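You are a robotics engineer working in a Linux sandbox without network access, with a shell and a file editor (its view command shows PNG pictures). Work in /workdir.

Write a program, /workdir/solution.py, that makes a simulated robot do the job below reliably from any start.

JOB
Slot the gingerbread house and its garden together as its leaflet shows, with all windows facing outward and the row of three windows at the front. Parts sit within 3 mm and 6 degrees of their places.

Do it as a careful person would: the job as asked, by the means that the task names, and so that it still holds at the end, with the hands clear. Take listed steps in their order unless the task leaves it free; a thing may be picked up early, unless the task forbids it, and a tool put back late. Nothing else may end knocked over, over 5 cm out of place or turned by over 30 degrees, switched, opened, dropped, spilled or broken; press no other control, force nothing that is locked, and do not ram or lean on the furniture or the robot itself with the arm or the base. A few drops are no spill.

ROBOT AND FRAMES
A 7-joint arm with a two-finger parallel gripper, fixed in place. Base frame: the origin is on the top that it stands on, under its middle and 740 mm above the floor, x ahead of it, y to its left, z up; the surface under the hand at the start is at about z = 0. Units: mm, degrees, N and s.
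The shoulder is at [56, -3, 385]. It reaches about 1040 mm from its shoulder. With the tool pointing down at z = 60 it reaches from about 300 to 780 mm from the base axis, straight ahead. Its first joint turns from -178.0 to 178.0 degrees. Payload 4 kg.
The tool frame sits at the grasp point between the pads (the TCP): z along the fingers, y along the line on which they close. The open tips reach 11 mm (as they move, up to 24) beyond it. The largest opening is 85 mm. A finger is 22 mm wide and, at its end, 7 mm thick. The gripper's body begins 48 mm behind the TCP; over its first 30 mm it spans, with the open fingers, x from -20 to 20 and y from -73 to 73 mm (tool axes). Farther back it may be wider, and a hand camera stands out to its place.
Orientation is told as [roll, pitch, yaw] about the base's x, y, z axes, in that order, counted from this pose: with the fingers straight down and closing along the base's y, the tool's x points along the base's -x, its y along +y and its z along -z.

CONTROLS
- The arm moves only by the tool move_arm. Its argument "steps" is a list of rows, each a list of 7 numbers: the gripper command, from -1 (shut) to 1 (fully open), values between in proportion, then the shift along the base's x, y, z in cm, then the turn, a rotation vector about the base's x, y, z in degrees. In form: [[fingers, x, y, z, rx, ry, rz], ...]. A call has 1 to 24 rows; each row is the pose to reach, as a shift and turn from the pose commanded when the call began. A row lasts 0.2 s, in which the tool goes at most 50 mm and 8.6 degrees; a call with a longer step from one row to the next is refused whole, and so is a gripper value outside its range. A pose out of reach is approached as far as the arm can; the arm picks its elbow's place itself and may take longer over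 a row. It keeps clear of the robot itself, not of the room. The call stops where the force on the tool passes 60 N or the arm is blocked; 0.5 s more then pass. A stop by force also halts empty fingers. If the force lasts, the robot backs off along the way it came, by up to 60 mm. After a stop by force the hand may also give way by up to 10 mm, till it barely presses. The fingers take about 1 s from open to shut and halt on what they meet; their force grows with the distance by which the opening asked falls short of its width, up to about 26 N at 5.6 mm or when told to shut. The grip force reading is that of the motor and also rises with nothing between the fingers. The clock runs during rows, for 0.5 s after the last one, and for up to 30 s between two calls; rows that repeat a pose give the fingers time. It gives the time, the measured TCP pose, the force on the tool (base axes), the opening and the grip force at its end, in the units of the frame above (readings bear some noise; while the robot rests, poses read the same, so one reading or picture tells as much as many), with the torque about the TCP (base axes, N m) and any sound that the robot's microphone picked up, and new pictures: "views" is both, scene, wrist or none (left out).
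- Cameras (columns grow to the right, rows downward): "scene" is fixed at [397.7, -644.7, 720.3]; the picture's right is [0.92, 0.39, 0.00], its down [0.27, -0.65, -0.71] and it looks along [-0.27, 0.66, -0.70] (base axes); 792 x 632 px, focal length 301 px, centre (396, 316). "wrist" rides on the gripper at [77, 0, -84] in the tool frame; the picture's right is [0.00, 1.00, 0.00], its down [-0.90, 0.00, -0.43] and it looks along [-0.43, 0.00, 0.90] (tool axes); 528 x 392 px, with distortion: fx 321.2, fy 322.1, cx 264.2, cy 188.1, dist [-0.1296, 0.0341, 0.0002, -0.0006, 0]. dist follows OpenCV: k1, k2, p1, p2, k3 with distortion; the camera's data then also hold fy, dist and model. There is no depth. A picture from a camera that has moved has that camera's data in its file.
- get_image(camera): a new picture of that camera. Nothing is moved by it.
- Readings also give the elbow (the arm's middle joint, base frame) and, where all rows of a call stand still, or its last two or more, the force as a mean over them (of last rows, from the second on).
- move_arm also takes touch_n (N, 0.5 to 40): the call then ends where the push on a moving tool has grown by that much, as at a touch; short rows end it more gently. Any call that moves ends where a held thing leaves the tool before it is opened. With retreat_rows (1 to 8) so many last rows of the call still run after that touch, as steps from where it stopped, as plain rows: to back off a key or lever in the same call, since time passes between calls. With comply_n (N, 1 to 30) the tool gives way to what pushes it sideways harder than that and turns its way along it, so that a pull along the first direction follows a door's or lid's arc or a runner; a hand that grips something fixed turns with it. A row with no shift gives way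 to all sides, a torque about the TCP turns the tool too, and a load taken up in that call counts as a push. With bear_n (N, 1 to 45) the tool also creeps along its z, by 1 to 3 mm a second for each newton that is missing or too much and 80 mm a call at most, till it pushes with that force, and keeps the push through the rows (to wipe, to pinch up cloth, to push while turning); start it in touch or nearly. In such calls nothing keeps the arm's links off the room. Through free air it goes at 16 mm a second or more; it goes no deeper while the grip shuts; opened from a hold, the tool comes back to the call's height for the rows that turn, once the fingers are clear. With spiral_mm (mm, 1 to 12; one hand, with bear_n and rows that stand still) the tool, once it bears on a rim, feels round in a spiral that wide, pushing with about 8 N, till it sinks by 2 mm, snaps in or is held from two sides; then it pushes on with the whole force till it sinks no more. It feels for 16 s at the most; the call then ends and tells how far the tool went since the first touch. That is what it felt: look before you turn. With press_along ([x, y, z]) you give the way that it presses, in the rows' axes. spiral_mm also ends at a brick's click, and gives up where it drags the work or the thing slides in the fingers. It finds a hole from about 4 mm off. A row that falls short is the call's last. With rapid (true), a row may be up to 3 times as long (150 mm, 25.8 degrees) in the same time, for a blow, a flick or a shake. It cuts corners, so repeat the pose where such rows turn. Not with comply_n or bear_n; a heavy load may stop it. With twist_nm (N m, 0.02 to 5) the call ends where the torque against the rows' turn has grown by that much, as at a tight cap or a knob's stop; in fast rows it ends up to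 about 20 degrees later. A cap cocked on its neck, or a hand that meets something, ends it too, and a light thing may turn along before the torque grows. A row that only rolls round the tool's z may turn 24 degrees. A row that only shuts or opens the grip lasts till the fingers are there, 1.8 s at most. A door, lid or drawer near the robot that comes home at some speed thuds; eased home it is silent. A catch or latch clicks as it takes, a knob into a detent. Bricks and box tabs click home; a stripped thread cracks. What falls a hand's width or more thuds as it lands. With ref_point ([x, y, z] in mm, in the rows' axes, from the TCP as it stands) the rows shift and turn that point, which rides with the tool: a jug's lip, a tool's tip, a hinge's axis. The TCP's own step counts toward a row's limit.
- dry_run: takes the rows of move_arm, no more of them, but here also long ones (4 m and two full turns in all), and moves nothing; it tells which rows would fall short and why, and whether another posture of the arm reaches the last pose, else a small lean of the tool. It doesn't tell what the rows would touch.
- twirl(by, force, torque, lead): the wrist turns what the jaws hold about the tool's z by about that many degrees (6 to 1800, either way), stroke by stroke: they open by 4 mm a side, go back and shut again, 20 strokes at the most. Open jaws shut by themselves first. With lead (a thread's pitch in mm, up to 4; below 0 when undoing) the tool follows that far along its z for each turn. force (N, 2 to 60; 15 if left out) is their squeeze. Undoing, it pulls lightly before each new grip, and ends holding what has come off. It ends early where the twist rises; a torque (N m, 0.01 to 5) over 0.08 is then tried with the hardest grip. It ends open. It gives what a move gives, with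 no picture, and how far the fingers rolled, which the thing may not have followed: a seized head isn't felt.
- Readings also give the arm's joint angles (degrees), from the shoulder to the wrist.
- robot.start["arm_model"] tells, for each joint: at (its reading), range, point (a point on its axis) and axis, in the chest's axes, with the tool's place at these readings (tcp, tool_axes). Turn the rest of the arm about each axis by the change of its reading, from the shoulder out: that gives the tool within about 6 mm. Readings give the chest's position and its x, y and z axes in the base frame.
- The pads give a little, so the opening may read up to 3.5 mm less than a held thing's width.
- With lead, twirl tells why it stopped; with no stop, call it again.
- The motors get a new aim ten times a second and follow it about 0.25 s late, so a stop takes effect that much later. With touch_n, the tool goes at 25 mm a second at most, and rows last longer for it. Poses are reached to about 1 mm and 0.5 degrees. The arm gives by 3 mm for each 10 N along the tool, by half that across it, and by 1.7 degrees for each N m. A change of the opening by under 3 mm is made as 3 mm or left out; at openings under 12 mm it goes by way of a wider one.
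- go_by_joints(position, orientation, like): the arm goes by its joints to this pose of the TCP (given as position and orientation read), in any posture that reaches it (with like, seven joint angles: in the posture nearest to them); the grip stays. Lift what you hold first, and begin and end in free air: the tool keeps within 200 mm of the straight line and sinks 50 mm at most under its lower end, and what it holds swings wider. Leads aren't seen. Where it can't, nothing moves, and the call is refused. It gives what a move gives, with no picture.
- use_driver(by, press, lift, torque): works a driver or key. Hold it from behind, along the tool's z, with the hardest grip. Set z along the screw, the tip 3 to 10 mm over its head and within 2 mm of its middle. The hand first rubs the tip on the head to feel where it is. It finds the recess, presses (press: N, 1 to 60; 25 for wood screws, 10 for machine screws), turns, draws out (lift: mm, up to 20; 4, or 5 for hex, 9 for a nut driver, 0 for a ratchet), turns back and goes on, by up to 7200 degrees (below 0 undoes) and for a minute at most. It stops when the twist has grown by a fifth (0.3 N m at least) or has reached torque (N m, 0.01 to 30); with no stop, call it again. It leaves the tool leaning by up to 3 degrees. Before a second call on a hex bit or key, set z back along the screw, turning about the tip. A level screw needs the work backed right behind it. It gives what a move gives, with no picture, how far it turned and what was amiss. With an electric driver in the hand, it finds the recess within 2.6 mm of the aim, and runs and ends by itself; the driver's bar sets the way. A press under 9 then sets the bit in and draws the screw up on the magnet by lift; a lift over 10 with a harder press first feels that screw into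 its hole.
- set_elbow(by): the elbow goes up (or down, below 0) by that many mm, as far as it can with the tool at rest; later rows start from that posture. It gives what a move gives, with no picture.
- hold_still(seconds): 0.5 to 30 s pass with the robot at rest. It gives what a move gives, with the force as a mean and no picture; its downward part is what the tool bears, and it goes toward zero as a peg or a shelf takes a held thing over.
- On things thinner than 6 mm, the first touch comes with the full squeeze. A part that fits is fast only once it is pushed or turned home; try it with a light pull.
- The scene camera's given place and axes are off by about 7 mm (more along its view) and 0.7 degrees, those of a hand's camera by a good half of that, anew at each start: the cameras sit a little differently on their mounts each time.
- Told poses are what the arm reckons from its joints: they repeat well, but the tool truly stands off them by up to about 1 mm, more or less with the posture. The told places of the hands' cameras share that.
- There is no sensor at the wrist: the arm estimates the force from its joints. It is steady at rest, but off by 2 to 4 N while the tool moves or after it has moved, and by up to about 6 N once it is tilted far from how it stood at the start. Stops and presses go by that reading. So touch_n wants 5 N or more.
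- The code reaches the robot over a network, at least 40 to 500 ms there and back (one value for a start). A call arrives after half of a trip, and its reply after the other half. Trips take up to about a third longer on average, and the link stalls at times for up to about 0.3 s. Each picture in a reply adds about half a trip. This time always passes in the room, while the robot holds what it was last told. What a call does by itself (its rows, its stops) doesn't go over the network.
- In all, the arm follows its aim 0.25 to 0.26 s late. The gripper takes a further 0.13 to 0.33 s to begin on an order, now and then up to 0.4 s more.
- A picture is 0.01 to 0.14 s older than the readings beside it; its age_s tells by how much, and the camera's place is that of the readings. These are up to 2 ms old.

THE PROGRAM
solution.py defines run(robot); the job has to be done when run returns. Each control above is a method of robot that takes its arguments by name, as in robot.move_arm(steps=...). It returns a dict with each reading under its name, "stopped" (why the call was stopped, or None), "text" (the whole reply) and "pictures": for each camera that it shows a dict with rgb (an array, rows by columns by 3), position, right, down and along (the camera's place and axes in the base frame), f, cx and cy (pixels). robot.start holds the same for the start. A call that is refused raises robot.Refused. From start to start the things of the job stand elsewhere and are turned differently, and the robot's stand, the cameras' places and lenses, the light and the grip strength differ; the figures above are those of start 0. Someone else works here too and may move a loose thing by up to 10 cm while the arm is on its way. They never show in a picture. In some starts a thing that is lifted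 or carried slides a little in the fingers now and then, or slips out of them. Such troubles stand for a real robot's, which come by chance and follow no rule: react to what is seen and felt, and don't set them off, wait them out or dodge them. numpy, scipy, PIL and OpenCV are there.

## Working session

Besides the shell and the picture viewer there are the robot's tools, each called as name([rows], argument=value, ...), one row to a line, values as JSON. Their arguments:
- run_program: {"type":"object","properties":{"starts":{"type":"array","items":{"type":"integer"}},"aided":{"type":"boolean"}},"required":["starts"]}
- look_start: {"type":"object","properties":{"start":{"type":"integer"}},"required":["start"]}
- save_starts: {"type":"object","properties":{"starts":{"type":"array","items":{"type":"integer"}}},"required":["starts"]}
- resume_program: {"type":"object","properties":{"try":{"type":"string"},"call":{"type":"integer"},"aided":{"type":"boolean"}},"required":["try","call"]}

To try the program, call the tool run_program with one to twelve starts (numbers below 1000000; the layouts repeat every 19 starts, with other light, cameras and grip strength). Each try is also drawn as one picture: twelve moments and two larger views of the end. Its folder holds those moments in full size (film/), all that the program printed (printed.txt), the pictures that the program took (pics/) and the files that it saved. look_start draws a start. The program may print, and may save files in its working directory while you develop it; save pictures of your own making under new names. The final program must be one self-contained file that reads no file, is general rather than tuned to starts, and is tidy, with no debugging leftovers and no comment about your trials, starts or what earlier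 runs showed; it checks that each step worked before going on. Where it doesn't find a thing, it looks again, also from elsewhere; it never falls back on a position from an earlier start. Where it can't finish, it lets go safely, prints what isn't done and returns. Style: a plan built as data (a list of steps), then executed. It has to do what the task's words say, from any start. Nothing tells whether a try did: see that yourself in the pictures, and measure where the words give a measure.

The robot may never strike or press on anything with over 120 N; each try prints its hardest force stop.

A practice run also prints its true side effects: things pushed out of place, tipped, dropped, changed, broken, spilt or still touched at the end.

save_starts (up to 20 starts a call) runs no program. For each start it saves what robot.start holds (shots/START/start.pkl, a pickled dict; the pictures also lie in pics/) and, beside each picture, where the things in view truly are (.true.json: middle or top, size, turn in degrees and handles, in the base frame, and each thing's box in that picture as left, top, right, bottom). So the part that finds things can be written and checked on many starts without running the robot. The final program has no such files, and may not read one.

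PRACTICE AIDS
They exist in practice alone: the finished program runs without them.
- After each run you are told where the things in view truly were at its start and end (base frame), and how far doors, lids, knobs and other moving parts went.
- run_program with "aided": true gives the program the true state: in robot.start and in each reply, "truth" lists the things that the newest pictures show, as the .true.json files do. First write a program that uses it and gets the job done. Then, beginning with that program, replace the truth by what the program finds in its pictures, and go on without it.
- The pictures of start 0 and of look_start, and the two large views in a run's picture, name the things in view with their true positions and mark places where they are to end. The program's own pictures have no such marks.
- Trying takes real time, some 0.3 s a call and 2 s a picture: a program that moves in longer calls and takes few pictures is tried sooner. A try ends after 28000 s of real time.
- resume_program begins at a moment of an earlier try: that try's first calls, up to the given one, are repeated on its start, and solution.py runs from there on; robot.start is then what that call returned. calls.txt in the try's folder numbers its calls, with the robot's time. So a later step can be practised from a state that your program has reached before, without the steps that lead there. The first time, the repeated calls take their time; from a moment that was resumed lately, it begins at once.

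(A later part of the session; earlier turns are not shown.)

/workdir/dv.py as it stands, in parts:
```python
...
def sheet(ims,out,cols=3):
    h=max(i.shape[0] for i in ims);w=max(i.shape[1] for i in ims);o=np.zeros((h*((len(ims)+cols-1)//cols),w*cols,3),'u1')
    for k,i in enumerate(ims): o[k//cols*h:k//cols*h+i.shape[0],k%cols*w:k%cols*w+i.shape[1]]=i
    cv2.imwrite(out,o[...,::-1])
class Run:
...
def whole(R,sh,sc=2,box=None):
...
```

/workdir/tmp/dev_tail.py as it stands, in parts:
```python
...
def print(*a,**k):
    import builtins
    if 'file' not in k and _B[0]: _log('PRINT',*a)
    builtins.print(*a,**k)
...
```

```bash
cd /workdir; cat > tmp/a1.py <<'E'
exec(open('/workdir/dv.py').read())
ims=[]
for n,shots in (('019_start3',(121,122,123)),('019_start9',(103,104,106)),('019_start10',(96,97,100))):
    R=Run(n)
    for sh in shots:
        print(n,sh,[(t['name'][12:],t['centre'],t.get('yaw'),t.get('tilt')) for t in R.S[sh].get('truth',[]) if 'wall' in t['name']])
        ims.append(whole(R,sh,1))
sheet(ims,'tmp/o.png',3)
E
python tmp/a1.py; sed -n '/choose back wall/,/PUT BACK/p' runs/019_start10/dev.txt | grep -v "seat base\|held" | cut -c1-150;  sed -n '/choose front wall/,/PUT BACK/p' runs/019_start9/dev.txt | cut -c1-150
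```

```text
019_start3 121 [('front wall', [453.0, 63.0, 60.0], 145.0, 0), ('back wall', [114.0, 327.0, 79.0], -46.0, 0)]
019_start3 122 [('front wall', [453.0, 63.0, 60.0], 145.0, 0), ('back wall', [114.0, 327.0, 79.0], -46.0, 0)]
019_start3 123 [('front wall', [453.0, 63.0, 60.0], 145.0, 0), ('back wall', [114.0, 327.0, 79.0], -46.0, 0)]
019_start9 103 [('front wall', [388.0, 265.0, 123.0], 90.0, 1), ('back wall', [292.0, 266.0, 79.0], -90.0, 0)]
019_start9 104 [('front wall', [388.0, 266.0, 105.0], 90.0, 1), ('back wall', [292.0, 266.0, 79.0], -90.0, 0)]
019_start9 106 [('front wall', [388.0, 265.0, 81.0], 90.0, 0), ('back wall', [293.0, 266.0, 79.0], -90.0, 0)]
019_start10 96 [('front wall', [311.0, 259.0, 79.0], 98.0, 0), ('back wall', [363.0, 18.0, 60.0], 86.0, 0)]
019_start10 97 [('front wall', [311.0, 259.0, 79.0], 98.0, 0), ('back wall', [363.0, 18.0, 60.0], 86.0, 0)]
019_start10 100 [('front wall', [311.0, 259.0, 79.0], 98.0, 0), ('back wall', [414.0, 273.0, 218.0], -82.0, 1)]
[195|81|409] choose back wall [ 351.55 -140.69  -94.59] 0.0s
[199|82|417]   track back_0.59/165 [ 0.   -1.48  0.53 -0.19  0.08  0.2 ]
[199|82|417]   trim 0.92
[202|83|424]   track back_0.96/189 [-0.45  1.96  0.58  0.35  0.15 -0.04]
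[203|84|426]   track back_0.92/241 [ 0.13 -0.24  0.62  0.3   0.11 -0.  ]
[208|84|436]   squeeze 0.8 3.8 7.6 tilt 10 8
[220|93|460]   ENTER True
[230|95|492] PLACED back wall back_0.84/96 [-1.16  0.96  0.65  0.04 -0.64  0.76]
[230|95|492] choose front wall [364.05  18.48 -94.36] 0.0s
[233|96|496]   track front0.64/163 [-0.12 -1.59  0.32 -0.25  0.07 -0.1 ]
[233|96|496]   trim 0.97
[236|97|504]   track front0.74/212 [ 1.51  1.45  0.48  0.17 -0.28 -0.1 ]
[237|98|506]   track front0.57/294 [ 0.56 -0.08  0.86  0.04 -0.39  0.19]
[244|98|520]   squeeze 0.8 3.9 7.6 tilt 10 8
[249|100|536] PRINT front wall: it has slid in the fingers
[253|101|551]   STOP move_arm stopped in row 7: the force on the tool changed by as much as was asked; the commanded pos [-0.2, -1.7, -1.9] 7.6 3.4
[256|101|557]   PUT BACK
[220|89|503] choose front wall [ 376.36 -140.82   94.82] 0.0s
[225|90|513]   track front0.65/318 [ 0.98  4.02  0.99  2.45 -0.27 -0.42]
[225|90|513]   trim 2.52
[228|91|522]   track front0.31/384 [-0.87 -4.69  0.1  -0.39  0.02 -0.85]
[229|91|523] PRINT front wall: it isn't where it was
[229|91|523] choose front wall [ 372.27 -140.19   94.39] 0.0s
[232|92|532]   track front0.65/330 [-0.82 -0.51  1.01  2.36  0.02  0.09]
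[232|92|532]   trim 3.11
[235|93|541]   track front0.44/286 [-0.2  -1.26  0.67  1.19  0.01 -0.31]
[236|94|543]   track front0.40/390 [ 0.12 -3.99 -0.01 -0.49 -0.15  0.26]
[237|95|545]   track front0.59/340 [ 0.31 -0.37 -0.08 -0.7  -0.14  0.12]
[242|95|555]   squeeze 0.8 3.8 7.6 tilt -1 8
[243|96|557]   held front0.80/220 [-0.04 -0.68 -0.12 -0.35  0.08 -0.1 ] F 4.5 h 5.6 Wz -2.4
[247|97|567]   held front0.57/178 [-0.32  0.55 -0.07  0.46  0.2   0.17] F 4.4 h 140.1 Wz -1.2 best 0.65 [-12.02   2.66  -6.54   1.29   3.4    0.09]
[247|97|567]   seat base0.85/315 gable0.73/113 gable0.83/170 off [ -0.11  -7.9  140.06   0.64   0.57   0.31] hosts [ 0.38 -0.16  0.17 -0.34]
[248|98|571]   held front0.56/173 [-0.34  0.42 -0.09  0.45  0.18  0.27] F 4.2 h 66.0 Wz -1.7 best 0.62 [-0.43  0.58 -2.03  0.49 -0.19  0.2 ]
[248|98|571]   seat base0.94/314 gable0.61/41 gable0.77/290 off [-0.27 -4.36 65.75  0.25 -0.12 -0.08] hosts [ 0.35 -0.45  0.01 -0.24]
[249|99|573]   held front0.35/197 [-0.12 -1.24  0.05 -0.63 -0.04  0.24] F 4.4 h 52.7 Wz -0.2 best 0.35 [ 0.02 -1.13 -2.8  -0.64 -0.52  0.18]
[249|99|573]   seat base0.90/317 gable0.43/35 gable0.79/309 off [ 1.43 -2.65 52.81 -1.39 -0.16 -0.04] hosts [ 0.24 -0.04  0.09 -0.38]
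[250|100|576]   held front0.35/202 [-0.21 -1.18  0.06 -0.59  0.    0.36] F 4.3 h 52.9 Wz -1.2 best 0.38 [-0.03 -1.03 -2.85 -0.59 -0.54  0.27]
[250|100|576]   seat base0.91/315 gable0.57/33 gable0.83/296 off [ 0.13 -0.89 52.94 -0.13 -0.03 -0.14] hosts [-0.16  0.72  0.   -0.04]
[251|101|579]   held front0.36/203 [-0.2  -1.29  0.05 -0.67  0.04  0.23] F 4.2 h 52.4 Wz -3.7 best 0.5 [ 2.7   0.59 20.39  1.53 -5.14 -0.6 ]
[251|101|579]   seat base0.92/315 gable0.74/18 gable0.80/318 off [ 0.09 -0.39 52.46 -0.16  0.08 -0.19] hosts [-0.35  0.84  0.12 -0.21]
[252|102|582]   held front0.36/202 [-0.23 -1.38  0.02 -0.74  0.07  0.22] F 4.2 h 52.0 Wz -1.6 best 0.41 [-0.17 -1.24 -2.91 -0.72 -0.1   0.16]
[252|102|582]   seat base0.93/316 gable0.57/36 gable0.83/295 off [-0.38 -0.16 52.   -0.23  0.05 -0.34] hosts [-0.37  0.76  0.07 -0.06]
[253|103|585]   held front0.34/201 [-0.23 -1.34  0.03 -0.67  0.05  0.3 ] F 3.8 h 44.8 Wz 0.3 best 0.4 [-0.11 -1.15 -2.85 -0.65 -0.12  0.2 ]
[254|104|588]   held front0.34/201 [-0.26 -1.34  0.06 -0.66  0.07  0.4 ] F 4.3 h 27.2 Wz -0.2 best 0.41 [-0.13 -1.15 -2.97 -0.63 -0.14  0.28]
[255|105|590]   held front0.32/201 [-0.31 -1.27  0.05 -0.63  0.08  0.41] F 4.1 h 19.2 Wz 0.2 best 0.37 [-0.64 -1.09 -3.56 -0.63  0.14  0.29]
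[256|106|594]  ! see_held it has slid in the fingers [('front_wall', 0.09), ('front_wall', 0.16), ('front_wall', 0.16), ('front_wall', 0.15), ('front_
[256|106|594]  ! enter it has slid in the fingers [('front_wall', 0.09), ('front_wall', 0.16), ('front_wall', 0.16), ('front_wall', 0.15), ('front_wal
[257|106|598] PRINT front wall: it has slid in the fingers
[264|107|614]   PUT BACK
[264|107|614] choose front wall [ 378.42 -140.31   94.55] 0.0s
[267|108|623]   track front0.60/316 [ 0.51  5.53  1.08  2.72 -0.35 -0.28]
[267|108|623]   trim 2.25
[270|109|632]   track front0.41/388 [-1.06 -4.5   0.7  -0.26  0.19 -0.37]
[271|110|634]   track front0.62/324 [ 0.04 -1.15 -0.73 -0.53  0.1   0.53]
[272|111|636]   track front0.65/321 [ 0.12  0.32 -1.15 -0.29 -0.13  0.07]
[277|111|646]   squeeze 0.8 4.0 7.6 tilt 1 8
[278|112|648]   held front0.86/221 [ 0.43  0.58 -0.16  0.44 -0.21  0.15] F 4.5 h 5.4 Wz -3.2
[282|113|657]   held front0.61/193 [ 0.36  0.6  -0.41  0.44 -0.15  0.06] F 4.1 h 139.3 Wz -1.7 best 0.66 [-5.01  0.83 -5.02  0.48  3.27  0.13]
[282|113|657]   seat base0.83/313 gable0.70/119 gable0.81/165 off [ -0.98  -6.98 139.28   0.37  -0.29   0.24] hosts [ 0.7   0.34  0.15 -0.22]
[283|114|661]   held front0.52/184 [ 0.22  0.57  0.05  0.49 -0.08  0.18] F 4.0 h 66.6 Wz -0.5 best 0.58 [-12.97   0.67  -1.95   0.54   2.5    0.33]
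[283|114|661]   seat base0.90/314 gable0.60/42 gable0.79/287 off [-0.37 -3.66 66.37 -0.06  0.16  0.19] hosts [ 0.06  0.09 -0.08 -0.02]
[284|115|664]   held front0.40/191 [ 0.31 -0.05  0.12  0.12 -0.13  0.34] F 4.4 h 52.0 Wz 0.5 best 0.46 [-5.32 -0.19 -0.77  0.06  2.47  0.47]
[284|115|664]   seat base0.91/318 gable0.55/43 gable0.78/317 off [ 0.77 -1.06 52.25 -0.4  -0.15 -0.13] hosts [-0.13  0.32 -0.2  -0.03]
[285|116|667]   held front0.35/218 [ 0.42 -1.22  0.14 -0.64 -0.18  0.4 ] F 4.5 h 52.9 Wz -2.4 best 0.48 [ 13.27   1.26  12.76   1.4  -14.43  -1.05]
[285|116|667]   seat base0.91/320 gable0.59/34 gable0.81/306 off [-0.21 -1.34 52.58 -1.15 -0.15 -0.33] hosts [0.23 0.24 0.02 0.23]
[286|117|670]   held front0.38/215 [ 0.31 -1.02  0.12 -0.51 -0.15  0.3 ] F 4.6 h 52.2 Wz -0.8 best 0.41 [ 0.34 -1.03 -1.07 -0.53 -0.19  0.29]
[286|117|670]   seat base0.92/318 gable0.66/41 gable0.78/290 off [ 0.25 -0.93 52.54 -0.13 -0.02  0.16] hosts [ 0.22  0.92 -0.21 -0.34]
[287|118|673]   held front0.41/216 [ 0.31 -1.22  0.11 -0.65 -0.14  0.25] F 3.9 h 52.6 Wz 1.5 best 0.43 [ 0.35 -1.22 -0.85 -0.66 -0.18  0.24]
[287|118|673]   seat base0.92/316 gable0.75/14 gable0.81/313 off [ 0.39 -0.75 52.31 -0.23 -0.05  0.26] hosts [-0.11  1.    0.16 -0.52]
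[288|119|676]   held front0.37/219 [ 0.28 -1.4   0.08 -0.74 -0.12  0.19] F 4.0 h 52.5 Wz -2.0 best 0.39 [ 0.29 -1.34 -0.95 -0.77 -0.15  0.12]
[288|119|676]   seat base0.91/328 gable0.71/15 gable0.81/288 off [ 0.52 -0.38 52.37 -0.46 -0.03  0.24] hosts [-0.48  1.32  0.37 -0.56]
[289|120|680]   held front0.36/219 [ 0.29 -1.37  0.11 -0.75 -0.12  0.23] F 4.4 h 52.2 Wz -2.0 best 0.39 [ 0.3  -1.35 -1.03 -0.77 -0.14  0.19]
[289|120|680]   seat base0.88/334 gable0.87/16 gable0.85/287 off [-0.04 -0.37 52.49 -0.38  0.02  0.25] hosts [-0.72  1.25  0.33 -0.55]
[290|121|683]   held front0.37/218 [ 0.3  -1.45  0.09 -0.8  -0.14  0.16] F 4.2 h 52.6 Wz -0.2 best 0.38 [ 0.32 -1.42 -0.84 -0.82 -0.17  0.1 ]
[290|121|683]   seat base0.88/334 gable0.82/18 gable0.81/287 off [ 0.05 -0.15 52.26 -0.54 -0.06  0.15] hosts [-0.73  1.37  0.43 -0.5 ]
[291|122|686]   held front0.35/218 [ 0.4  -1.43  0.05 -0.75 -0.18  0.27] F 3.6 h 44.3 Wz -1.5 best 0.39 [ 0.41 -1.38 -1.   -0.77 -0.21  0.21]
[292|123|689]   held front0.36/215 [ 0.33 -1.55  0.11 -0.78 -0.16  0.43] F 4.4 h 27.3 Wz 0.4 best 0.39 [-2.05 -1.54 -2.88 -0.87  1.06  0.38]
[293|124|692]   held front0.38/217 [ 0.41 -1.25  0.1  -0.64 -0.19  0.37] F 4.0 h 19.2 Wz 0.6 best 0.47 [ 0.47  1.65 25.    2.4  -3.57 -0.15]
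[294|125|695]   held front0.33/201 [ 0.37 -1.22  0.16 -0.63 -0.18  0.37] F 4.0 h 3.3 Wz 0.5 best 0.37 [ 0.45 -1.19 -0.77 -0.68 -0.24  0.28]
[295|126|697]  ! see_held it has slid in the fingers [('front_wall', 0.16), ('front_wall', 0.25), ('front_wall', 0.34), ('front_wall', 0.13), ('front_
[295|126|697]  ! enter it has slid in the fingers [('front_wall', 0.16), ('front_wall', 0.25), ('front_wall', 0.34), ('front_wall', 0.13), ('front_wal
[296|126|701] PRINT front wall: it has slid in the fingers
[303|127|717]   PUT BACK
[303|127|717] choose front wall [ 378.25 -140.76   94.49] 0.0s
[306|128|725]   track front0.60/316 [ 0.92  5.66  1.02  2.69 -0.3  -0.2 ]
[306|128|725]   trim 2.59
[309|129|734]   track front0.52/227 [-0.72  1.85  0.27  3.63 -0.1   0.32]
[310|130|737]   track front0.03/565 [-0.7  -0.44  0.24  0.07  0.13  0.75]
[311|130|738] PRINT front wall: it isn't where it was
[311|130|738] choose front wall [ 370.75 -141.14   94.6 ] 0.0s
[314|131|747]   track front0.63/333 [ 0.53 -2.01  0.86  2.55 -0.17 -0.22]
[314|131|747]   trim 2.18
[317|132|756]   track front0.53/209 [-0.7   1.77  0.35  3.2   0.1   0.13]
[318|133|758]   track front0.08/528 [-0.15 -0.02  0.07  2.29 -0.06  0.61]
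[319|133|760] PRINT front wall: it isn't where it was
[319|133|760] SKIP front wall the front wall wouldn't go in
[319|133|760] PRINT SKIP front wall the front wall wouldn't go in
[319|133|760] choose back roof [355.49 559.98  84.83] 0.1s
[323|134|770]   track roof0.80/250 [-0.45 -0.36  0.33  0.08 -0.35 -0.  ]
[323|134|770]   track roof0.80/330 [-0.8  -0.09  0.19 -0.06 -0.26 -0.14]
[323|134|770]   track pot0.79/23 [-0.39 -0.41 -0.01  0.08 -0.07 -0.27]
[326|135|777]   track roof0.86/583 [ 0.58  0.19  0.65 -0.01 -0.1   0.01]
[327|136|780]   track roof0.77/551 [-0.01 -0.04  0.87 -0.02 -0.1  -0.01]
[328|136|782]   squeeze 0.9 1.7 31.6 tilt 20 32
[329|137|784]   held roof0.77/547 [ 0.06 -1.28 -1.2  -0.52  0.08 -0.04] F 1.4 h -131.2 Wz -3.2
[333|138|800]   held roof0.76/546 [ 0.04 -1.25 -1.25 -0.51  0.06 -0.  ] F 1.9 h 43.9 Wz -0.5
[333|138|800]   seat base0.94/172 gable0.83/204 gable0.86/198 off [ 1.57 -6.29 44.76 -0.46  0.65 -0.37] hosts [ 0.2  -0.69  0.14 -0.04]
[334|139|802]   held roof0.74/548 [ 0.02 -1.27 -1.26 -0.57  0.02  0.04] F 0.7 h 13.8 Wz -0.9
[334|139|802]   seat base0.94/161 gable0.79/239 gable0.85/247 off [-0.01 -0.04 13.44 -0.04 -0.65  0.07] hosts [ 0.24 -0.62  0.6  -0.13]
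[335|140|804]   held roof0.70/534 [ 0.01 -1.1  -1.09 -0.85  0.    0.06] F 1.7 h 7.6 Wz -0.6 best 0.7 [ 0.02 -1.27 -1.24 -0.87  0.01  0.05]
[336|141|807]   held roof0.71/522 [ 0.03 -1.03 -1.   -0.89  0.01  0.05] F 1.7 h 3.4 Wz -2.0
[337|142|809]   held roof0.70/507 [ 0.03 -1.04 -1.05 -0.82  0.05  0.05] F 1.1 h 0.5 Wz -2.1
[337|142|809]   ENTER True
[343|143|828]   seat base0.90/317 gable0.78/69 gable0.77/83 off  hosts [ 0.08  0.23  0.1  -0.11]
[343|143|828] PLACED back roof roof0.83/233 [-0.39 -0.8   0.69 -1.2  -0.11 -0.15]
[343|143|828] choose front roof [206.9  570.56  98.17] 0.0s
[347|144|836]   track roof0.84/249 [ 0.28 -0.18  0.61  0.2  -0.31  0.28]
[347|144|836]   track stack0.87/61 [ 0.97  1.36 -0.05  0.27 -0.08 -0.96]
[347|144|836]   track pot0.80/22 [ 0.32 -0.58  0.    0.03 -0.06  0.97]
[350|145|845]   track roof0.91/541 [ 0.07  0.61  0.68 -0.06 -0.1  -0.14]
[351|146|847]   track roof0.01/627 [-0.71  1.74  0.56  0.55  0.17 -0.64]
[352|146|849] PRINT front roof: it isn't where it was
[352|146|849] choose front roof [206.43 570.84  98.3 ] 0.0s
[355|147|855]   track roof0.03/319 [-1.26 -5.1  -0.19 -0.47 -0.12 -0.05]
[355|147|855]   track pot0.76/24 [-0.56 -0.03 -0.01 -0.04 -0.02 -0.51]
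[358|148|861] search roof 0.28[236,450,-95] 0.08[230,522,-94] 0.07[232,522,104] 0.2s
[364|150|874] search roof 0.82[231,500,98] 0.25[237,500,-88] 0.03[216,467,142] 0.3s
[367|151|878]   track roof0.83/272 [ 0.22 -0.24  0.41  0.28 -0.2   0.1 ]
[367|151|878]   track pot0.85/26 [ 0.54 -0.82 -0.07  0.08 -0.02  2.88]
[371|152|893]   track roof0.90/542 [-0.38  0.91  0.81 -0.16 -0.1   0.02]
[372|153|895]   track roof0.86/622 [ 0.11 -0.11  0.61 -0.13 -0.    0.04]
[373|153|898]   squeeze 0.9 1.4 31.6 tilt 0 32
[374|154|900]   held roof0.87/622 [-0.19  0.88 -1.64  0.7   0.06  0.14] F 1.6 h -187.9 Wz -2.0
[377|155|907]   held roof0.74/591 [-0.14  0.81 -1.68  0.42  0.13  0.12] F 2.0 h 43.8 Wz -0.4
[377|155|907]   seat base0.93/223 gable0.80/137 gable0.80/134 off [ 0.48 -3.82 43.59  0.34  0.25 -0.05] hosts [-0.11  0.31  0.    0.08]
[378|156|909]   held roof0.71/592 [-0.15  0.84 -1.71  0.41  0.15  0.13] F 1.3 h 14.2 Wz 0.5
[378|156|909]   seat base0.85/219 gable0.67/161 gable0.79/139 off [ 0.11  0.77 13.71 -0.16 -0.08  0.36] hosts [-0.15  1.07 -0.3   0.07]
[379|157|912]   held roof0.71/594 [-0.15  0.83 -1.71  0.42  0.15  0.12] F 1.9 h 13.9 Wz 0.1
[379|157|912]   seat base0.77/221 gable0.76/164 gable0.79/141 off [ 0.42 -0.4  14.26  0.   -0.06  0.41] hosts [-0.02  0.14  0.3  -0.09]
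[380|158|914]   held roof0.68/593 [-0.15  0.84 -1.7   0.43  0.15  0.12] F 1.9 h 14.4 Wz 1.3 best 0.68 [-0.15  0.92 -1.84  0.54  0.12  0.1 ]
[380|158|914]   seat base0.84/220 gable0.68/148 gable0.78/142 off [-0.56  0.05 14.09 -0.2   0.24  0.06] hosts [-0.05  0.87 -0.2  -0.03]
[381|159|917]   held roof0.60/581 [-0.18  0.74 -1.55  0.48  0.12  0.1 ] F 2.2 h 7.5 Wz 0.1 best 0.59 [-0.16  0.9  -1.94  0.6   0.09  0.09]
[382|160|919]   held roof0.72/558 [-0.14  0.8  -1.59  0.4   0.16  0.08] F 2.2 h 3.4 Wz -0.2
[383|161|921]   held roof0.69/547 [-0.21  0.77 -1.49  0.42  0.13  0.09] F 1.7 h -0.1 Wz 2.4 best 0.69 [-0.19  0.95 -1.88  0.58  0.13  0.09]
[383|161|921]   ENTER True
[388|162|932]   seat base0.77/423 gable0.68/83 gable0.71/69 off  hosts [-0.54  0.14  0.14 -0.02]
[388|162|932] PLACED front roof roof0.88/229 [-1.08 -0.98  0.61 -0.91  0.1  -0.12]
[388|162|932] choose left stack [544.49 254.81  54.98] 0.3s
[391|163|938]   track stack0.87/94 [-0.78 -0.52 -0.03 -0.27  0.22  0.33]
[391|163|938]   track stack0.64/106 [-0.49 -1.69 -0.06 -0.22  0.02  1.  ]
[394|164|947]   track stack0.91/139 [ 0.54  0.91 -0.    0.02  0.05 -0.34]
[395|165|950]   track stack0.92/185 [-0.33 -0.13  0.33  0.04  0.07  0.32]
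[396|166|951]   track stack0.92/196 [ 0.37 -0.07  0.74  0.04  0.   -0.3 ]
[397|166|954]   squeeze 0.9 1.4 26.4 tilt 0 27
[398|167|956]   held stack0.92/144 [-0.23 -0.06 -0.02 -0.11  0.24  0.2 ] F 1.2 h -153.0 Wz 0.5
< truncated lines 165-228 >
...04|1087] PLACED left pot pot0.91/29 [ 0.25 -0.09 -0.16 -0.09  0.18 -0.06]
[463|204|1087] choose right pot [470.52 482.14  63.02] 0.6s
[466|205|1094]   track pot0.86/39 [-0.65  0.95 -0.03 -0.01 -0.04 -1.81]
[469|206|1100]   track pot0.88/61 [ 0.4   0.45 -0.    0.16  0.   -0.12]
[470|207|1103]   track pot0.85/90 [ 0.08 -0.2   0.49  0.04 -0.03 -0.35]
[471|207|1105]   squeeze 0.8 2.3 11.6 tilt 0 12
[472|208|1107]   held pot0.84/59 [-0.06 -0.19 -0.04 -0.11 -0.03 -0.01] F 2.1 h -170.2 Wz -0.7
[475|209|1113]   held pot0.95/60 [-0.12  0.02 -0.01  0.25  0.03  0.  ] F 1.9 h 45.3 Wz 0.9
[475|209|1113]   seat base0.81/324 stack0.68/153 off [ 1.4  -0.54 45.33  0.85  0.18  0.05] hosts [-0.37 -0.29  0.32 -0.  ]
[476|210|1115]   held pot0.96/61 [-0.18 -0.24  0.02 -0.14  0.21 -0.03] F 1.9 h 13.5 Wz 0.0
[476|210|1115]   seat base0.89/327 stack0.85/121 off [-0.16 -0.09 13.4  -0.52  0.13  0.03] hosts [-0.92 -0.55  0.39  0.  ]
[477|211|1117]   held pot0.95/49 [ 0.07 -0.02  0.02  0.24 -0.28  0.03] F 1.4 h 5.8 Wz -0.2
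[478|212|1118]   held pot0.93/49 [ 0.32  0.22  0.03  0.65 -0.7   0.03] F 1.8 h 2.8 Wz 0.6
[479|213|1120]   held pot0.88/49 [ 0.08  0.12  0.08  0.51 -0.43 -0.04] F 2.0 h 0.3 Wz 1.9
[479|213|1120]   ENTER True
[484|214|1129]   seat base0.76/264 stack0.84/62 off  hosts [-0.31  0.34  0.26 -0.  ]
[484|214|1129] PLACED right pot pot0.87/29 [-0.67  0.15 -0.03  0.09 -0.31  0.03]
[484|214|1129] choose trunk [ 464.63 -108.42   94.55] 0.4s
[488|215|1137]   track trunk0.88/81 [ 0.1   0.33 -0.17  0.04 -0.21  0.16]
[491|216|1144]   track trunk0.85/119 [ 1.29  0.17 -0.18  0.09 -0.19 -0.21]
[492|217|1147]   track trunk0.61/153 [-0.58  0.87  0.4   1.39  0.01  0.95]
[493|218|1148]   track trunk0.82/155 [-0.13 -1.01  0.32  0.19 -0.   -0.71]
[498|218|1159]   squeeze 0.8 4.8 8.0 tilt 30 8
[499|219|1161]   held trunk0.90/74 [-0.06 -0.53 -0.09 -0.71  0.07 -0.45] F 4.7 h 18.3 Wz -0.5
[502|220|1166]   held trunk0.82/75 [-0.15 -0.45  0.05 -0.41  0.04 -0.43] F 4.2 h 69.8 Wz -0.5
[502|220|1166]   seat base0.76/358 off [-20.3  -20.85  69.61  -0.62  -0.09  -0.34]
[503|221|1168]   held trunk0.82/75 [ 0.16 -0.42 -0.04 -0.47 -0.04 -0.48] F 4.2 h 33.6 Wz 0.7
[503|221|1168]   seat base0.76/376 off [-0.38  0.43 33.62  0.28 -0.02 -0.02]
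[504|222|1170]   held trunk0.87/74 [-0.23 -0.44 -0.05 -0.59  0.17 -0.35] F 4.6 h 14.6 Wz -0.2
[504|222|1170]   seat base0.72/399 off [ 0.19 -0.4  14.57 -0.27  0.08  0.13]
[505|223|1172]   held trunk0.87/74 [-0.26 -0.41 -0.04 -0.55  0.19 -0.38] F 5.6 h 14.7 Wz -0.8
[505|223|1172]   seat base0.68/392 off [ 0.13 -0.52 14.72 -0.25  0.13  0.11]
[506|224|1175]   held trunk0.86/75 [-0.23 -0.41 -0.05 -0.52  0.12 -0.46] F 4.9 h 14.6 Wz 0.4
[506|224|1175]   seat base0.71/401 off [ 0.05  0.41 14.44 -0.25 -0.01  0.06]
[507|225|1177]   held trunk0.91/75 [-0.21 -0.34 -0.04 -0.41  0.13 -0.59] F 4.8 h 13.9 Wz 1.3
[507|225|1177]   seat base0.73/396 off [-0.74  0.71 14.06 -0.13  0.07 -0.12]
[508|226|1179]   held trunk0.87/74 [-0.23 -0.45 -0.05 -0.67  0.17 -0.26] F 4.6 h 14.4 Wz -0.7
[508|226|1179]   seat base0.70/399 off [ 0.56 -0.16 14.04 -0.34  0.03  0.25]
[509|227|1181]   held trunk0.96/65 [-0.49 -0.16 -0.04 -0.39  0.29 -0.28] F 4.7 h 7.6 Wz -0.9
[510|228|1183]   held trunk0.93/60 [-0.37 -0.16  0.02 -0.44  0.18 -0.16] F 4.4 h 3.5 Wz 1.3
[511|229|1184]   held trunk0.96/54 [-0.43 -0.04 -0.02 -0.29  0.21 -0.21] F 4.1 h -0.0 Wz 1.6
[511|229|1184]   ENTER True
[516|230|1195]   seat base0.77/473 off 
[516|230|1195] PLACED trunk trunk0.84/87 [-0.22  0.6  -1.08 -0.04  0.17  0.09]
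[516|230|1195] choose crown [456.07   1.92 -85.37] 0.3s
[519|231|1200]   track crown0.85/74 [ 0.36 -0.52  0.   -0.14  0.3  -0.15]
[522|232|1207]   track crown0.83/112 [ 1.41 -0.14 -0.26  0.27 -0.3   2.39]
[523|233|1209]   track crown0.87/106 [-0.91  0.93  0.54  1.06  0.16 -1.75]
[524|234|1211]   track crown0.79/102 [ 0.21 -0.19  0.36  0.89  0.15 -0.33]
[529|234|1222]   squeeze 0.8 5.0 8.0 tilt 20 8
[530|235|1224]   held crown0.88/40 [-0.19  0.16  0.2  -0.35  0.18  0.15] F 5.3 h -3.0 Wz -1.0
[533|236|1230]   held crown0.54/40 [-0.12  0.04  0.21 -0.33  0.08  0.22] F 4.8 h 75.5 Wz 2.1 best 0.6 [-1.2  -0.37  1.16 -0.7  -0.57 -0.36]
[533|236|1230]   seat base0.82/426 trunk0.78/128 off [-14.76   0.46  74.67  -0.32  -0.1    0.16] hosts [ 0.26  0.12 -0.49  0.  ]
[534|237|1233]   held crown0.66/40 [-0.17 -0.17  0.2  -0.56  0.11  0.04] F 4.8 h 55.8 Wz 1.8 best 0.77 [-1.22 -0.26  1.15 -0.64 -0.59 -0.22]
[534|237|1233]   seat base0.89/427 trunk0.86/140 off [ 0.18 -0.78 55.72 -0.53 -0.2  -0.05] hosts [ 0.12 -0.02 -0.41 -0.  ]
[535|238|1235]   held crown0.64/40 [-0.08 -0.09  0.17 -0.48  0.08  0.02] F 4.5 h 55.8 Wz 0.6 best 0.71 [-1.37 -0.04  2.95 -0.73 -5.31 -0.42]
[535|238|1235]   seat base0.88/423 trunk0.83/146 off [-0.63  0.3  55.92 -0.43 -0.19 -0.05] hosts [ 0.21  0.14 -0.43 -0.  ]
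[536|239|1238]   held crown0.49/41 [-0.14 -0.28  0.2  -0.63  0.11 -0.31] F 4.5 h 55.6 Wz 0.5 best 0.51 [-0.92 -0.15  0.83 -0.5  -0.17 -0.2 ]
[536|239|1238]   seat base0.91/422 trunk0.79/144 off [ 0.23 -0.27 55.73 -0.6  -0.16 -0.39] hosts [ 0.15  0.11 -0.39  0.  ]
[537|240|1240]   held crown0.66/39 [-0.05  0.2   0.16 -0.28  0.05  0.07] F 5.0 h 47.5 Wz 2.3 best 0.69 [-0.65  0.32  0.65 -0.16 -0.21  0.28]
[538|241|1244]   held crown0.68/40 [-0.08 -0.24  0.2  -0.58  0.07 -0.36] F 4.8 h 23.5 Wz 0.5 best 0.72 [-0.89 -0.07  0.82 -0.44 -0.21 -0.18]
[539|242|1246]   held crown0.70/40 [-0.12 -0.03  0.19 -0.37  0.1  -0.06] F 4.7 h 15.6 Wz 0.4 best 0.71 [-0.94 -0.19  0.87 -0.53 -0.3  -0.39]
[540|243|1248]   held crown0.59/40 [ 0.2  -0.2   0.21 -0.44 -0.12 -0.26] F 5.2 h 3.8 Wz -0.9 best 0.61 [ 0.44 -0.21  0.28 -0.46 -0.45 -0.25]
[541|244|1251]   held crown0.71/38 [ 0.26 -0.05  0.27 -0.21 -0.16 -0.42] F 4.8 h 1.5 Wz 0.9
[541|244|1251]   ENTER True
[546|245|1262]   seat base0.82/402 trunk0.95/40 off  hosts [-0.39  0.31  0.02 -0.  ]
[546|245|1262]  ! check it doesn't sit in its place [('base', 0.82), ('trunk', 0.95), ('crown', 0.83)]
[546|245|1262] PRINT crown: it doesn't sit in its place
[546|245|1262] choose crown [ 439.06  185.51 -179.49] 0.2s
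[549|246|1267]   track crown0.86/81 [ 0.03  0.42 -0.78  0.64  0.05  0.13]
[552|247|1277]   track crown0.73/71 [ 1.39  0.9   0.67  0.34 -0.25 -0.4 ]
[553|248|1279]   track crown0.79/144 [-2.24  0.78  1.58  0.38 -0.02  0.75]
[554|249|1281]   track crown0.72/103 [-1.33 -0.68  0.53 -0.52 -0.22 -1.11]
[555|250|1282]   track crown0.69/107 [-0.65  0.05 -0.    0.06  0.31 -0.75]
[562|250|1297]   squeeze 0.8 5.0 8.0 tilt 30 8
[563|251|1300]   held crown0.69/52 [ 0.56  0.11  0.24 -0.38 -0.28  0.18] F 4.9 h 67.8 Wz -0.8 best 0.74 [ 2.67 -0.1  -0.64 -0.56  0.1   0.03]
[566|252|1304]   held crown0.71/51 [ 0.57  0.2   0.19 -0.31 -0.28  0.29] F 4.6 h 75.5 Wz 0.2
[566|252|1304]   seat base0.83/364 trunk0.88/144 off [-14.66   1.23  76.82  -0.3   -0.16  -0.15] hosts [ 0.49  0.03 -0.61 -0.  ]
[567|253|1306]   held crown0.61/50 [ 0.65  0.27  0.25 -0.13 -0.35  0.42] F 3.8 h 55.9 Wz 0.7 best 0.63 [ 2.39 -0.02 -0.53 -0.43  0.04  0.06]
[567|253|1306]   seat base0.83/351 trunk0.82/159 off [ 0.03 -0.06 55.9  -0.16 -0.07  0.49] hosts [ 0.36  0.1  -0.51  0.  ]
[568|254|1309]   held crown0.48/56 [ 0.65  0.14  0.3  -0.2  -0.36  0.88] F 4.5 h 47.0 Wz 2.7 best 0.46 [ 2.72 -0.09 -0.52 -0.48 -0.35  0.08]
[569|255|1312]   held crown0.63/57 [ 0.73  0.58  0.31  0.2  -0.41  1.42] F 4.5 h 22.9 Wz 0.0 best 0.67 [ 2.65  0.39 -0.3   0.03 -0.77  1.15]
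[570|256|1314]   held crown0.52/47 [ 0.74  0.39  0.73  0.12 -0.47 -0.05] F 4.5 h 15.3 Wz -0.3 best 0.65 [ 2.89  0.42  0.5   0.11 -1.66  0.36]
[571|257|1317]   held crown0.62/45 [ 0.6   0.22  0.48 -0.12 -0.3   0.17] F 4.5 h 3.2 Wz 0.7 best 0.72 [-4.13  0.22  1.56 -0.31  0.4  -0.63]
[572|258|1319]   held crown0.75/48 [-0.5   0.5   0.48 -0.01  0.21 -0.04] F 4.7 h 2.0 Wz 5.6
[572|258|1319]   ENTER True
[578|259|1331]   seat base0.70/402 trunk0.93/40 off  hosts [-0.47  0.17 -0.    0.  ]
[578|259|1331]  ! check it doesn't sit in its place [('base', 0.7), ('trunk', 0.93), ('crown', 0.89)]
[578|259|1331] PRINT crown: it doesn't sit in its place
[578|259|1331] choose crown [ 439.08  186.16 -179.28] 0.2s
[581|260|1337]   track crown0.86/79 [ 0.12  0.15 -0.88  0.48 -0.11 -0.25]
[584|261|1346]   track crown0.70/71 [ 1.25  0.87  1.34  0.43 -0.04 -0.68]
[585|262|1349]   track crown0.77/107 [-2.83  0.72  1.27 -0.02  0.44 -0.17]
[586|263|1350]   track crown0.74/118 [-0.13 -0.12 -0.04  0.13  0.24  0.32]
[593|263|1365]   squeeze 0.8 5.0 8.0 tilt 30 8
[594|264|1368]   held crown0.73/52 [ 0.43  0.06 -0.07 -0.38 -0.24  0.19] F 5.0 h 66.8 Wz 0.1
[597|265|1372]   held crown0.71/52 [ 0.43  0.13 -0.06 -0.25 -0.25  0.23] F 4.3 h 74.6 Wz 0.6
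[597|265|1372]   seat base0.84/354 trunk0.86/141 off [-14.61   0.63  75.95  -0.11  -0.25   0.14] hosts [ 0.37 -0.13 -0.47 -0.  ]
[598|266|1374]   held crown0.62/53 [ 0.39  0.06 -0.08 -0.33 -0.24  0.23] F 4.2 h 56.2 Wz 1.5 best 0.63 [ 1.57 -0.09 -0.47 -0.49 -0.55 -0.07]
[598|266|1374]   seat base0.84/358 trunk0.78/160 off [-0.39 -0.21 55.83 -0.22  0.35  0.06] hosts [ 0.3  -0.13 -0.47  0.  ]
[599|267|1376]   held crown0.43/55 [ 0.39  0.03 -0.1  -0.39 -0.22 -0.03] F 4.8 h 46.9 Wz 1.9 best 0.45 [ 1.65 -0.06 -0.5  -0.44 -0.66 -0.02]
[600|268|1380]   held crown0.67/57 [ 0.44  0.24 -0.02  0.   -0.28  0.82] F 4.6 h 23.2 Wz 1.1 best 0.69 [-3.79  0.55  0.33  0.22  9.68  1.08]
[601|269|1382]   held crown0.76/48 [ 0.65  0.01 -0.02 -0.29 -0.38 -0.1 ] F 4.3 h 15.2 Wz 1.9
[602|270|1384]   held crown0.61/47 [ 0.13 -0.1  -0.08 -0.47 -0.1  -0.27] F 4.3 h 3.0 Wz 0.8 best 0.76 [-3.31  0.01  1.01 -0.5  -0.38 -0.69]
[603|271|1386]   held crown0.80/47 [-0.2   0.28  0.01 -0.13  0.05 -0.01] F 4.4 h 1.6 Wz 5.1
[603|271|1386]   ENTER True
[608|272|1397]   seat base0.81/396 trunk0.88/40 off  hosts [-0.16  0.19  0.08 -0.  ]
[608|272|1397]  ! check it doesn't sit in its place [('base', 0.81), ('trunk', 0.88), ('crown', 0.89)]
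[608|272|1397] PRINT crown: it doesn't sit in its place
[608|272|1397] choose crown [ 438.51  185.89 -179.71] 0.2s
[611|273|1403]   track crown0.87/81 [-0.16  0.51 -0.19  0.52  0.33 -0.03]
[614|274|1412]   track crown0.74/74 [ 1.73  0.37  0.07  0.21 -0.44 -0.59]
[615|275|1414]   track crown0.75/104 [-0.48  0.1   0.86 -0.16  0.15 -0.65]
[616|276|1416]   track crown0.68/140 [-0.33  0.76  0.09  0.59 -0.25  2.02]
[617|277|1418]   track crown0.91/105 [-3.   -0.08  0.56 -0.21  0.2  -1.43]
[624|277|1432]   squeeze 0.8 4.8 8.0 tilt 31 8
[625|278|1436]   held crown0.81/50 [ 0.52 -0.07 -0.02 -0.48 -0.22  0.14] F 4.4 h 67.4 Wz 0.9
[628|279|1440]   held crown0.71/50 [ 0.48  0.16 -0.   -0.11 -0.24  0.21] F 4.6 h 74.8 Wz 0.8
[628|279|1440]   seat base0.84/356 trunk0.81/140 off [-15.24   0.37  76.    -0.21  -0.02   0.18] hosts [ 0.64 -0.   -0.56  0.  ]
[629|280|1442]   held crown0.70/50 [ 0.37  0.08 -0.04 -0.29 -0.15 -0.07] F 4.6 h 56.1 Wz 0.2 best 0.78 [ 2.42 -0.22 -1.08 -0.53  0.71 -0.53]
[629|280|1442]   seat base0.85/348 trunk0.84/166 off [ 0.21  0.61 56.34  0.04  0.25 -0.6 ] hosts [ 0.74 -0.19 -0.73  0.  ]
[630|281|1444]   held crown0.64/50 [ 0.52  0.07 -0.04 -0.29 -0.26  0.12] F 4.4 h 56.1 Wz 0.1 best 0.66 [ 2.27 -0.18 -0.9  -0.53  0.31 -0.22]
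[630|281|1444]   seat base0.88/356 trunk0.88/162 off [ 0.51 -0.44 55.69  0.05  0.07 -0.38] hosts [ 0.52 -0.1  -0.39  0.  ]
[631|282|1447]   held crown0.63/50 [ 0.53  0.11 -0.05 -0.27 -0.26  0.28] F 4.5 h 56.3 Wz 0.2 best 0.61 [ 2.27 -0.16 -0.99 -0.51  0.5  -0.14]
[631|282|1447]   seat base0.87/357 trunk0.83/161 off [-0.32 -0.04 56.61  0.09  0.11 -0.22] hosts [ 0.58 -0.24 -0.5  -0.  ]
[632|283|1449]   held crown0.48/54 [ 0.55  0.07 -0.02 -0.35 -0.27  0.17] F 4.5 h 46.6 Wz 2.1 best 0.51 [-5.05  0.18  6.37 -0.31 -4.83 -1.19]
[633|284|1452]   held crown0.60/52 [ 0.61  0.08 -0.   -0.3  -0.29 -0.03] F 4.6 h 23.0 Wz 2.2 best 0.69 [ 1.91  0.29 -0.7  -0.11  0.34  0.75]
[634|285|1455]   held crown0.64/48 [ 0.33  0.11 -0.02 -0.25 -0.15  0.02] F 4.5 h 14.4 Wz 0.3 best 0.7 [ 2.32 -0.23 -0.95 -0.54  0.5  -0.52]
[635|286|1457]   held crown0.62/47 [ 0.03  0.08 -0.04 -0.29  0.   -0.14] F 4.1 h 3.0 Wz 1.4 best 0.75 [-2.91  0.16  0.66 -0.31  0.48 -0.45]
[636|287|1459]   held crown0.79/48 [-0.46  0.38  0.01 -0.11  0.19  0.08] F 4.2 h 2.0 Wz 4.5
[636|287|1459]   ENTER True
[641|288|1470]   seat base0.76/403 trunk0.85/40 off  hosts [-0.31  0.2   0.01 -0.  ]
[641|288|1470]  ! check it doesn't sit in its place [('base', 0.76), ('trunk', 0.85), ('crown', 0.91)]
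[641|288|1470] PRINT crown: it doesn't sit in its place
[641|288|1470] choose crown [ 439.14  185.82 -179.63] 0.2s
[644|289|1476]   track crown0.86/80 [-0.02  0.01 -0.73  0.23 -0.03 -0.1 ]
[647|290|1485]   track crown0.70/71 [ 1.67  0.99  0.82  0.24 -0.09 -0.96]
[648|291|1488]   track crown0.83/108 [-2.07  0.13  1.23 -0.06  0.73 -0.13]
[649|292|1489]   track crown0.77/107 [-0.16 -0.15 -0.07 -0.15 -0.14 -0.3 ]
[656|292|1504]   squeeze 0.8 4.7 8.0 tilt 30 8
[657|293|1507]   held crown0.68/53 [ 0.18  0.37 -0.    0.1  -0.12  0.04] F 4.5 h 67.1 Wz 0.0 best 0.71 [ 0.53  0.34  0.02 -0.02 -0.79  0.01]
[660|294|1512]   held crown0.72/52 [ 0.06  0.33 -0.04 -0.01 -0.04  0.06] F 4.4 h 74.7 Wz 0.9
[660|294|1512]   seat base0.84/356 trunk0.83/141 off [-15.3    1.17  76.08  -0.13   0.09   0.16] hosts [ 0.34 -0.08 -0.52 -0.  ]
[661|295|1514]   held crown0.62/52 [ 0.14  0.38 -0.05  0.06 -0.09  0.08] F 4.5 h 56.3 Wz 0.9 best 0.66 [ 0.5   0.33 -0.18 -0.02 -0.16 -0.04]
[661|295|1514]   seat base0.85/358 trunk0.81/156 off [-0.24 -0.06 55.85  0.42  0.08 -0.35] hosts [ 0.32 -0.29 -0.47  0.  ]
[662|296|1516]   held crown0.49/49 [ 0.15  0.39 -0.04  0.06 -0.09  0.15] F 4.7 h 46.8 Wz 0.0 best 0.49 [ 0.57  0.35 -0.13  0.01 -0.46  0.05]
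[663|297|1519]   held crown0.56/50 [ 0.24  0.25 -0.02 -0.01 -0.16 -0.1 ] F 4.6 h 22.7 Wz 1.6 best 0.62 [ 0.6   0.66  0.08  0.3  -0.86  0.87]
[664|298|1522]   held crown0.69/48 [ 0.2   0.31 -0.02  0.03 -0.14  0.15] F 4.5 h 14.7 Wz 1.5 best 0.69 [ 0.65  0.28 -0.06 -0.02 -0.57  0.15]
[665|299|1524]   held crown0.65/45 [ 0.19  0.14 -0.   -0.15 -0.12 -0.17] F 4.5 h 2.7 Wz 2.4 best 0.75 [-3.79  0.33  1.25 -0.12 -0.41 -0.4 ]
[666|300|1526]   held crown0.77/46 [-0.56  0.35 -0.07 -0.08  0.26  0.02] F 4.5 h 1.2 Wz 4.0
[666|300|1526]   ENTER True
[671|301|1537]   seat base0.85/387 trunk0.94/40 off  hosts [-0.12  0.2   0.04 -0.  ]
[671|301|1537]  ! check it doesn't sit in its place [('base', 0.85), ('trunk', 0.94), ('crown', 0.9)]
[671|301|1537] PRINT crown: it doesn't sit in its place
[671|301|1537] SKIP crown the crown wouldn't go in
[671|301|1537] PRINT SKIP crown the crown wouldn't go in
[671|301|1537] choose left railing [534.86 -47.28 -85.72] 2.5s
[674|302|1548]   track raili0.86/71 [0.35 0.3  0.27 0.41 0.19 0.28]
[677|303|1564]   track raili0.96/84 [ 0.34  0.02  0.46 -0.51 -0.12 -0.22]
[678|304|1566]   track raili0.87/79 [ 0.93 -0.06 -0.16 -0.13 -0.27 -0.08]
[685|304|1581]   squeeze 0.8 4.7 8.0 tilt 10 8
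[686|305|1583]   held raili0.86/52 [ 0.24  1.    0.07  0.96 -0.13  0.05] F 5.1 h 15.2 Wz -0.7
[692|306|1593]   PUT BACK
```

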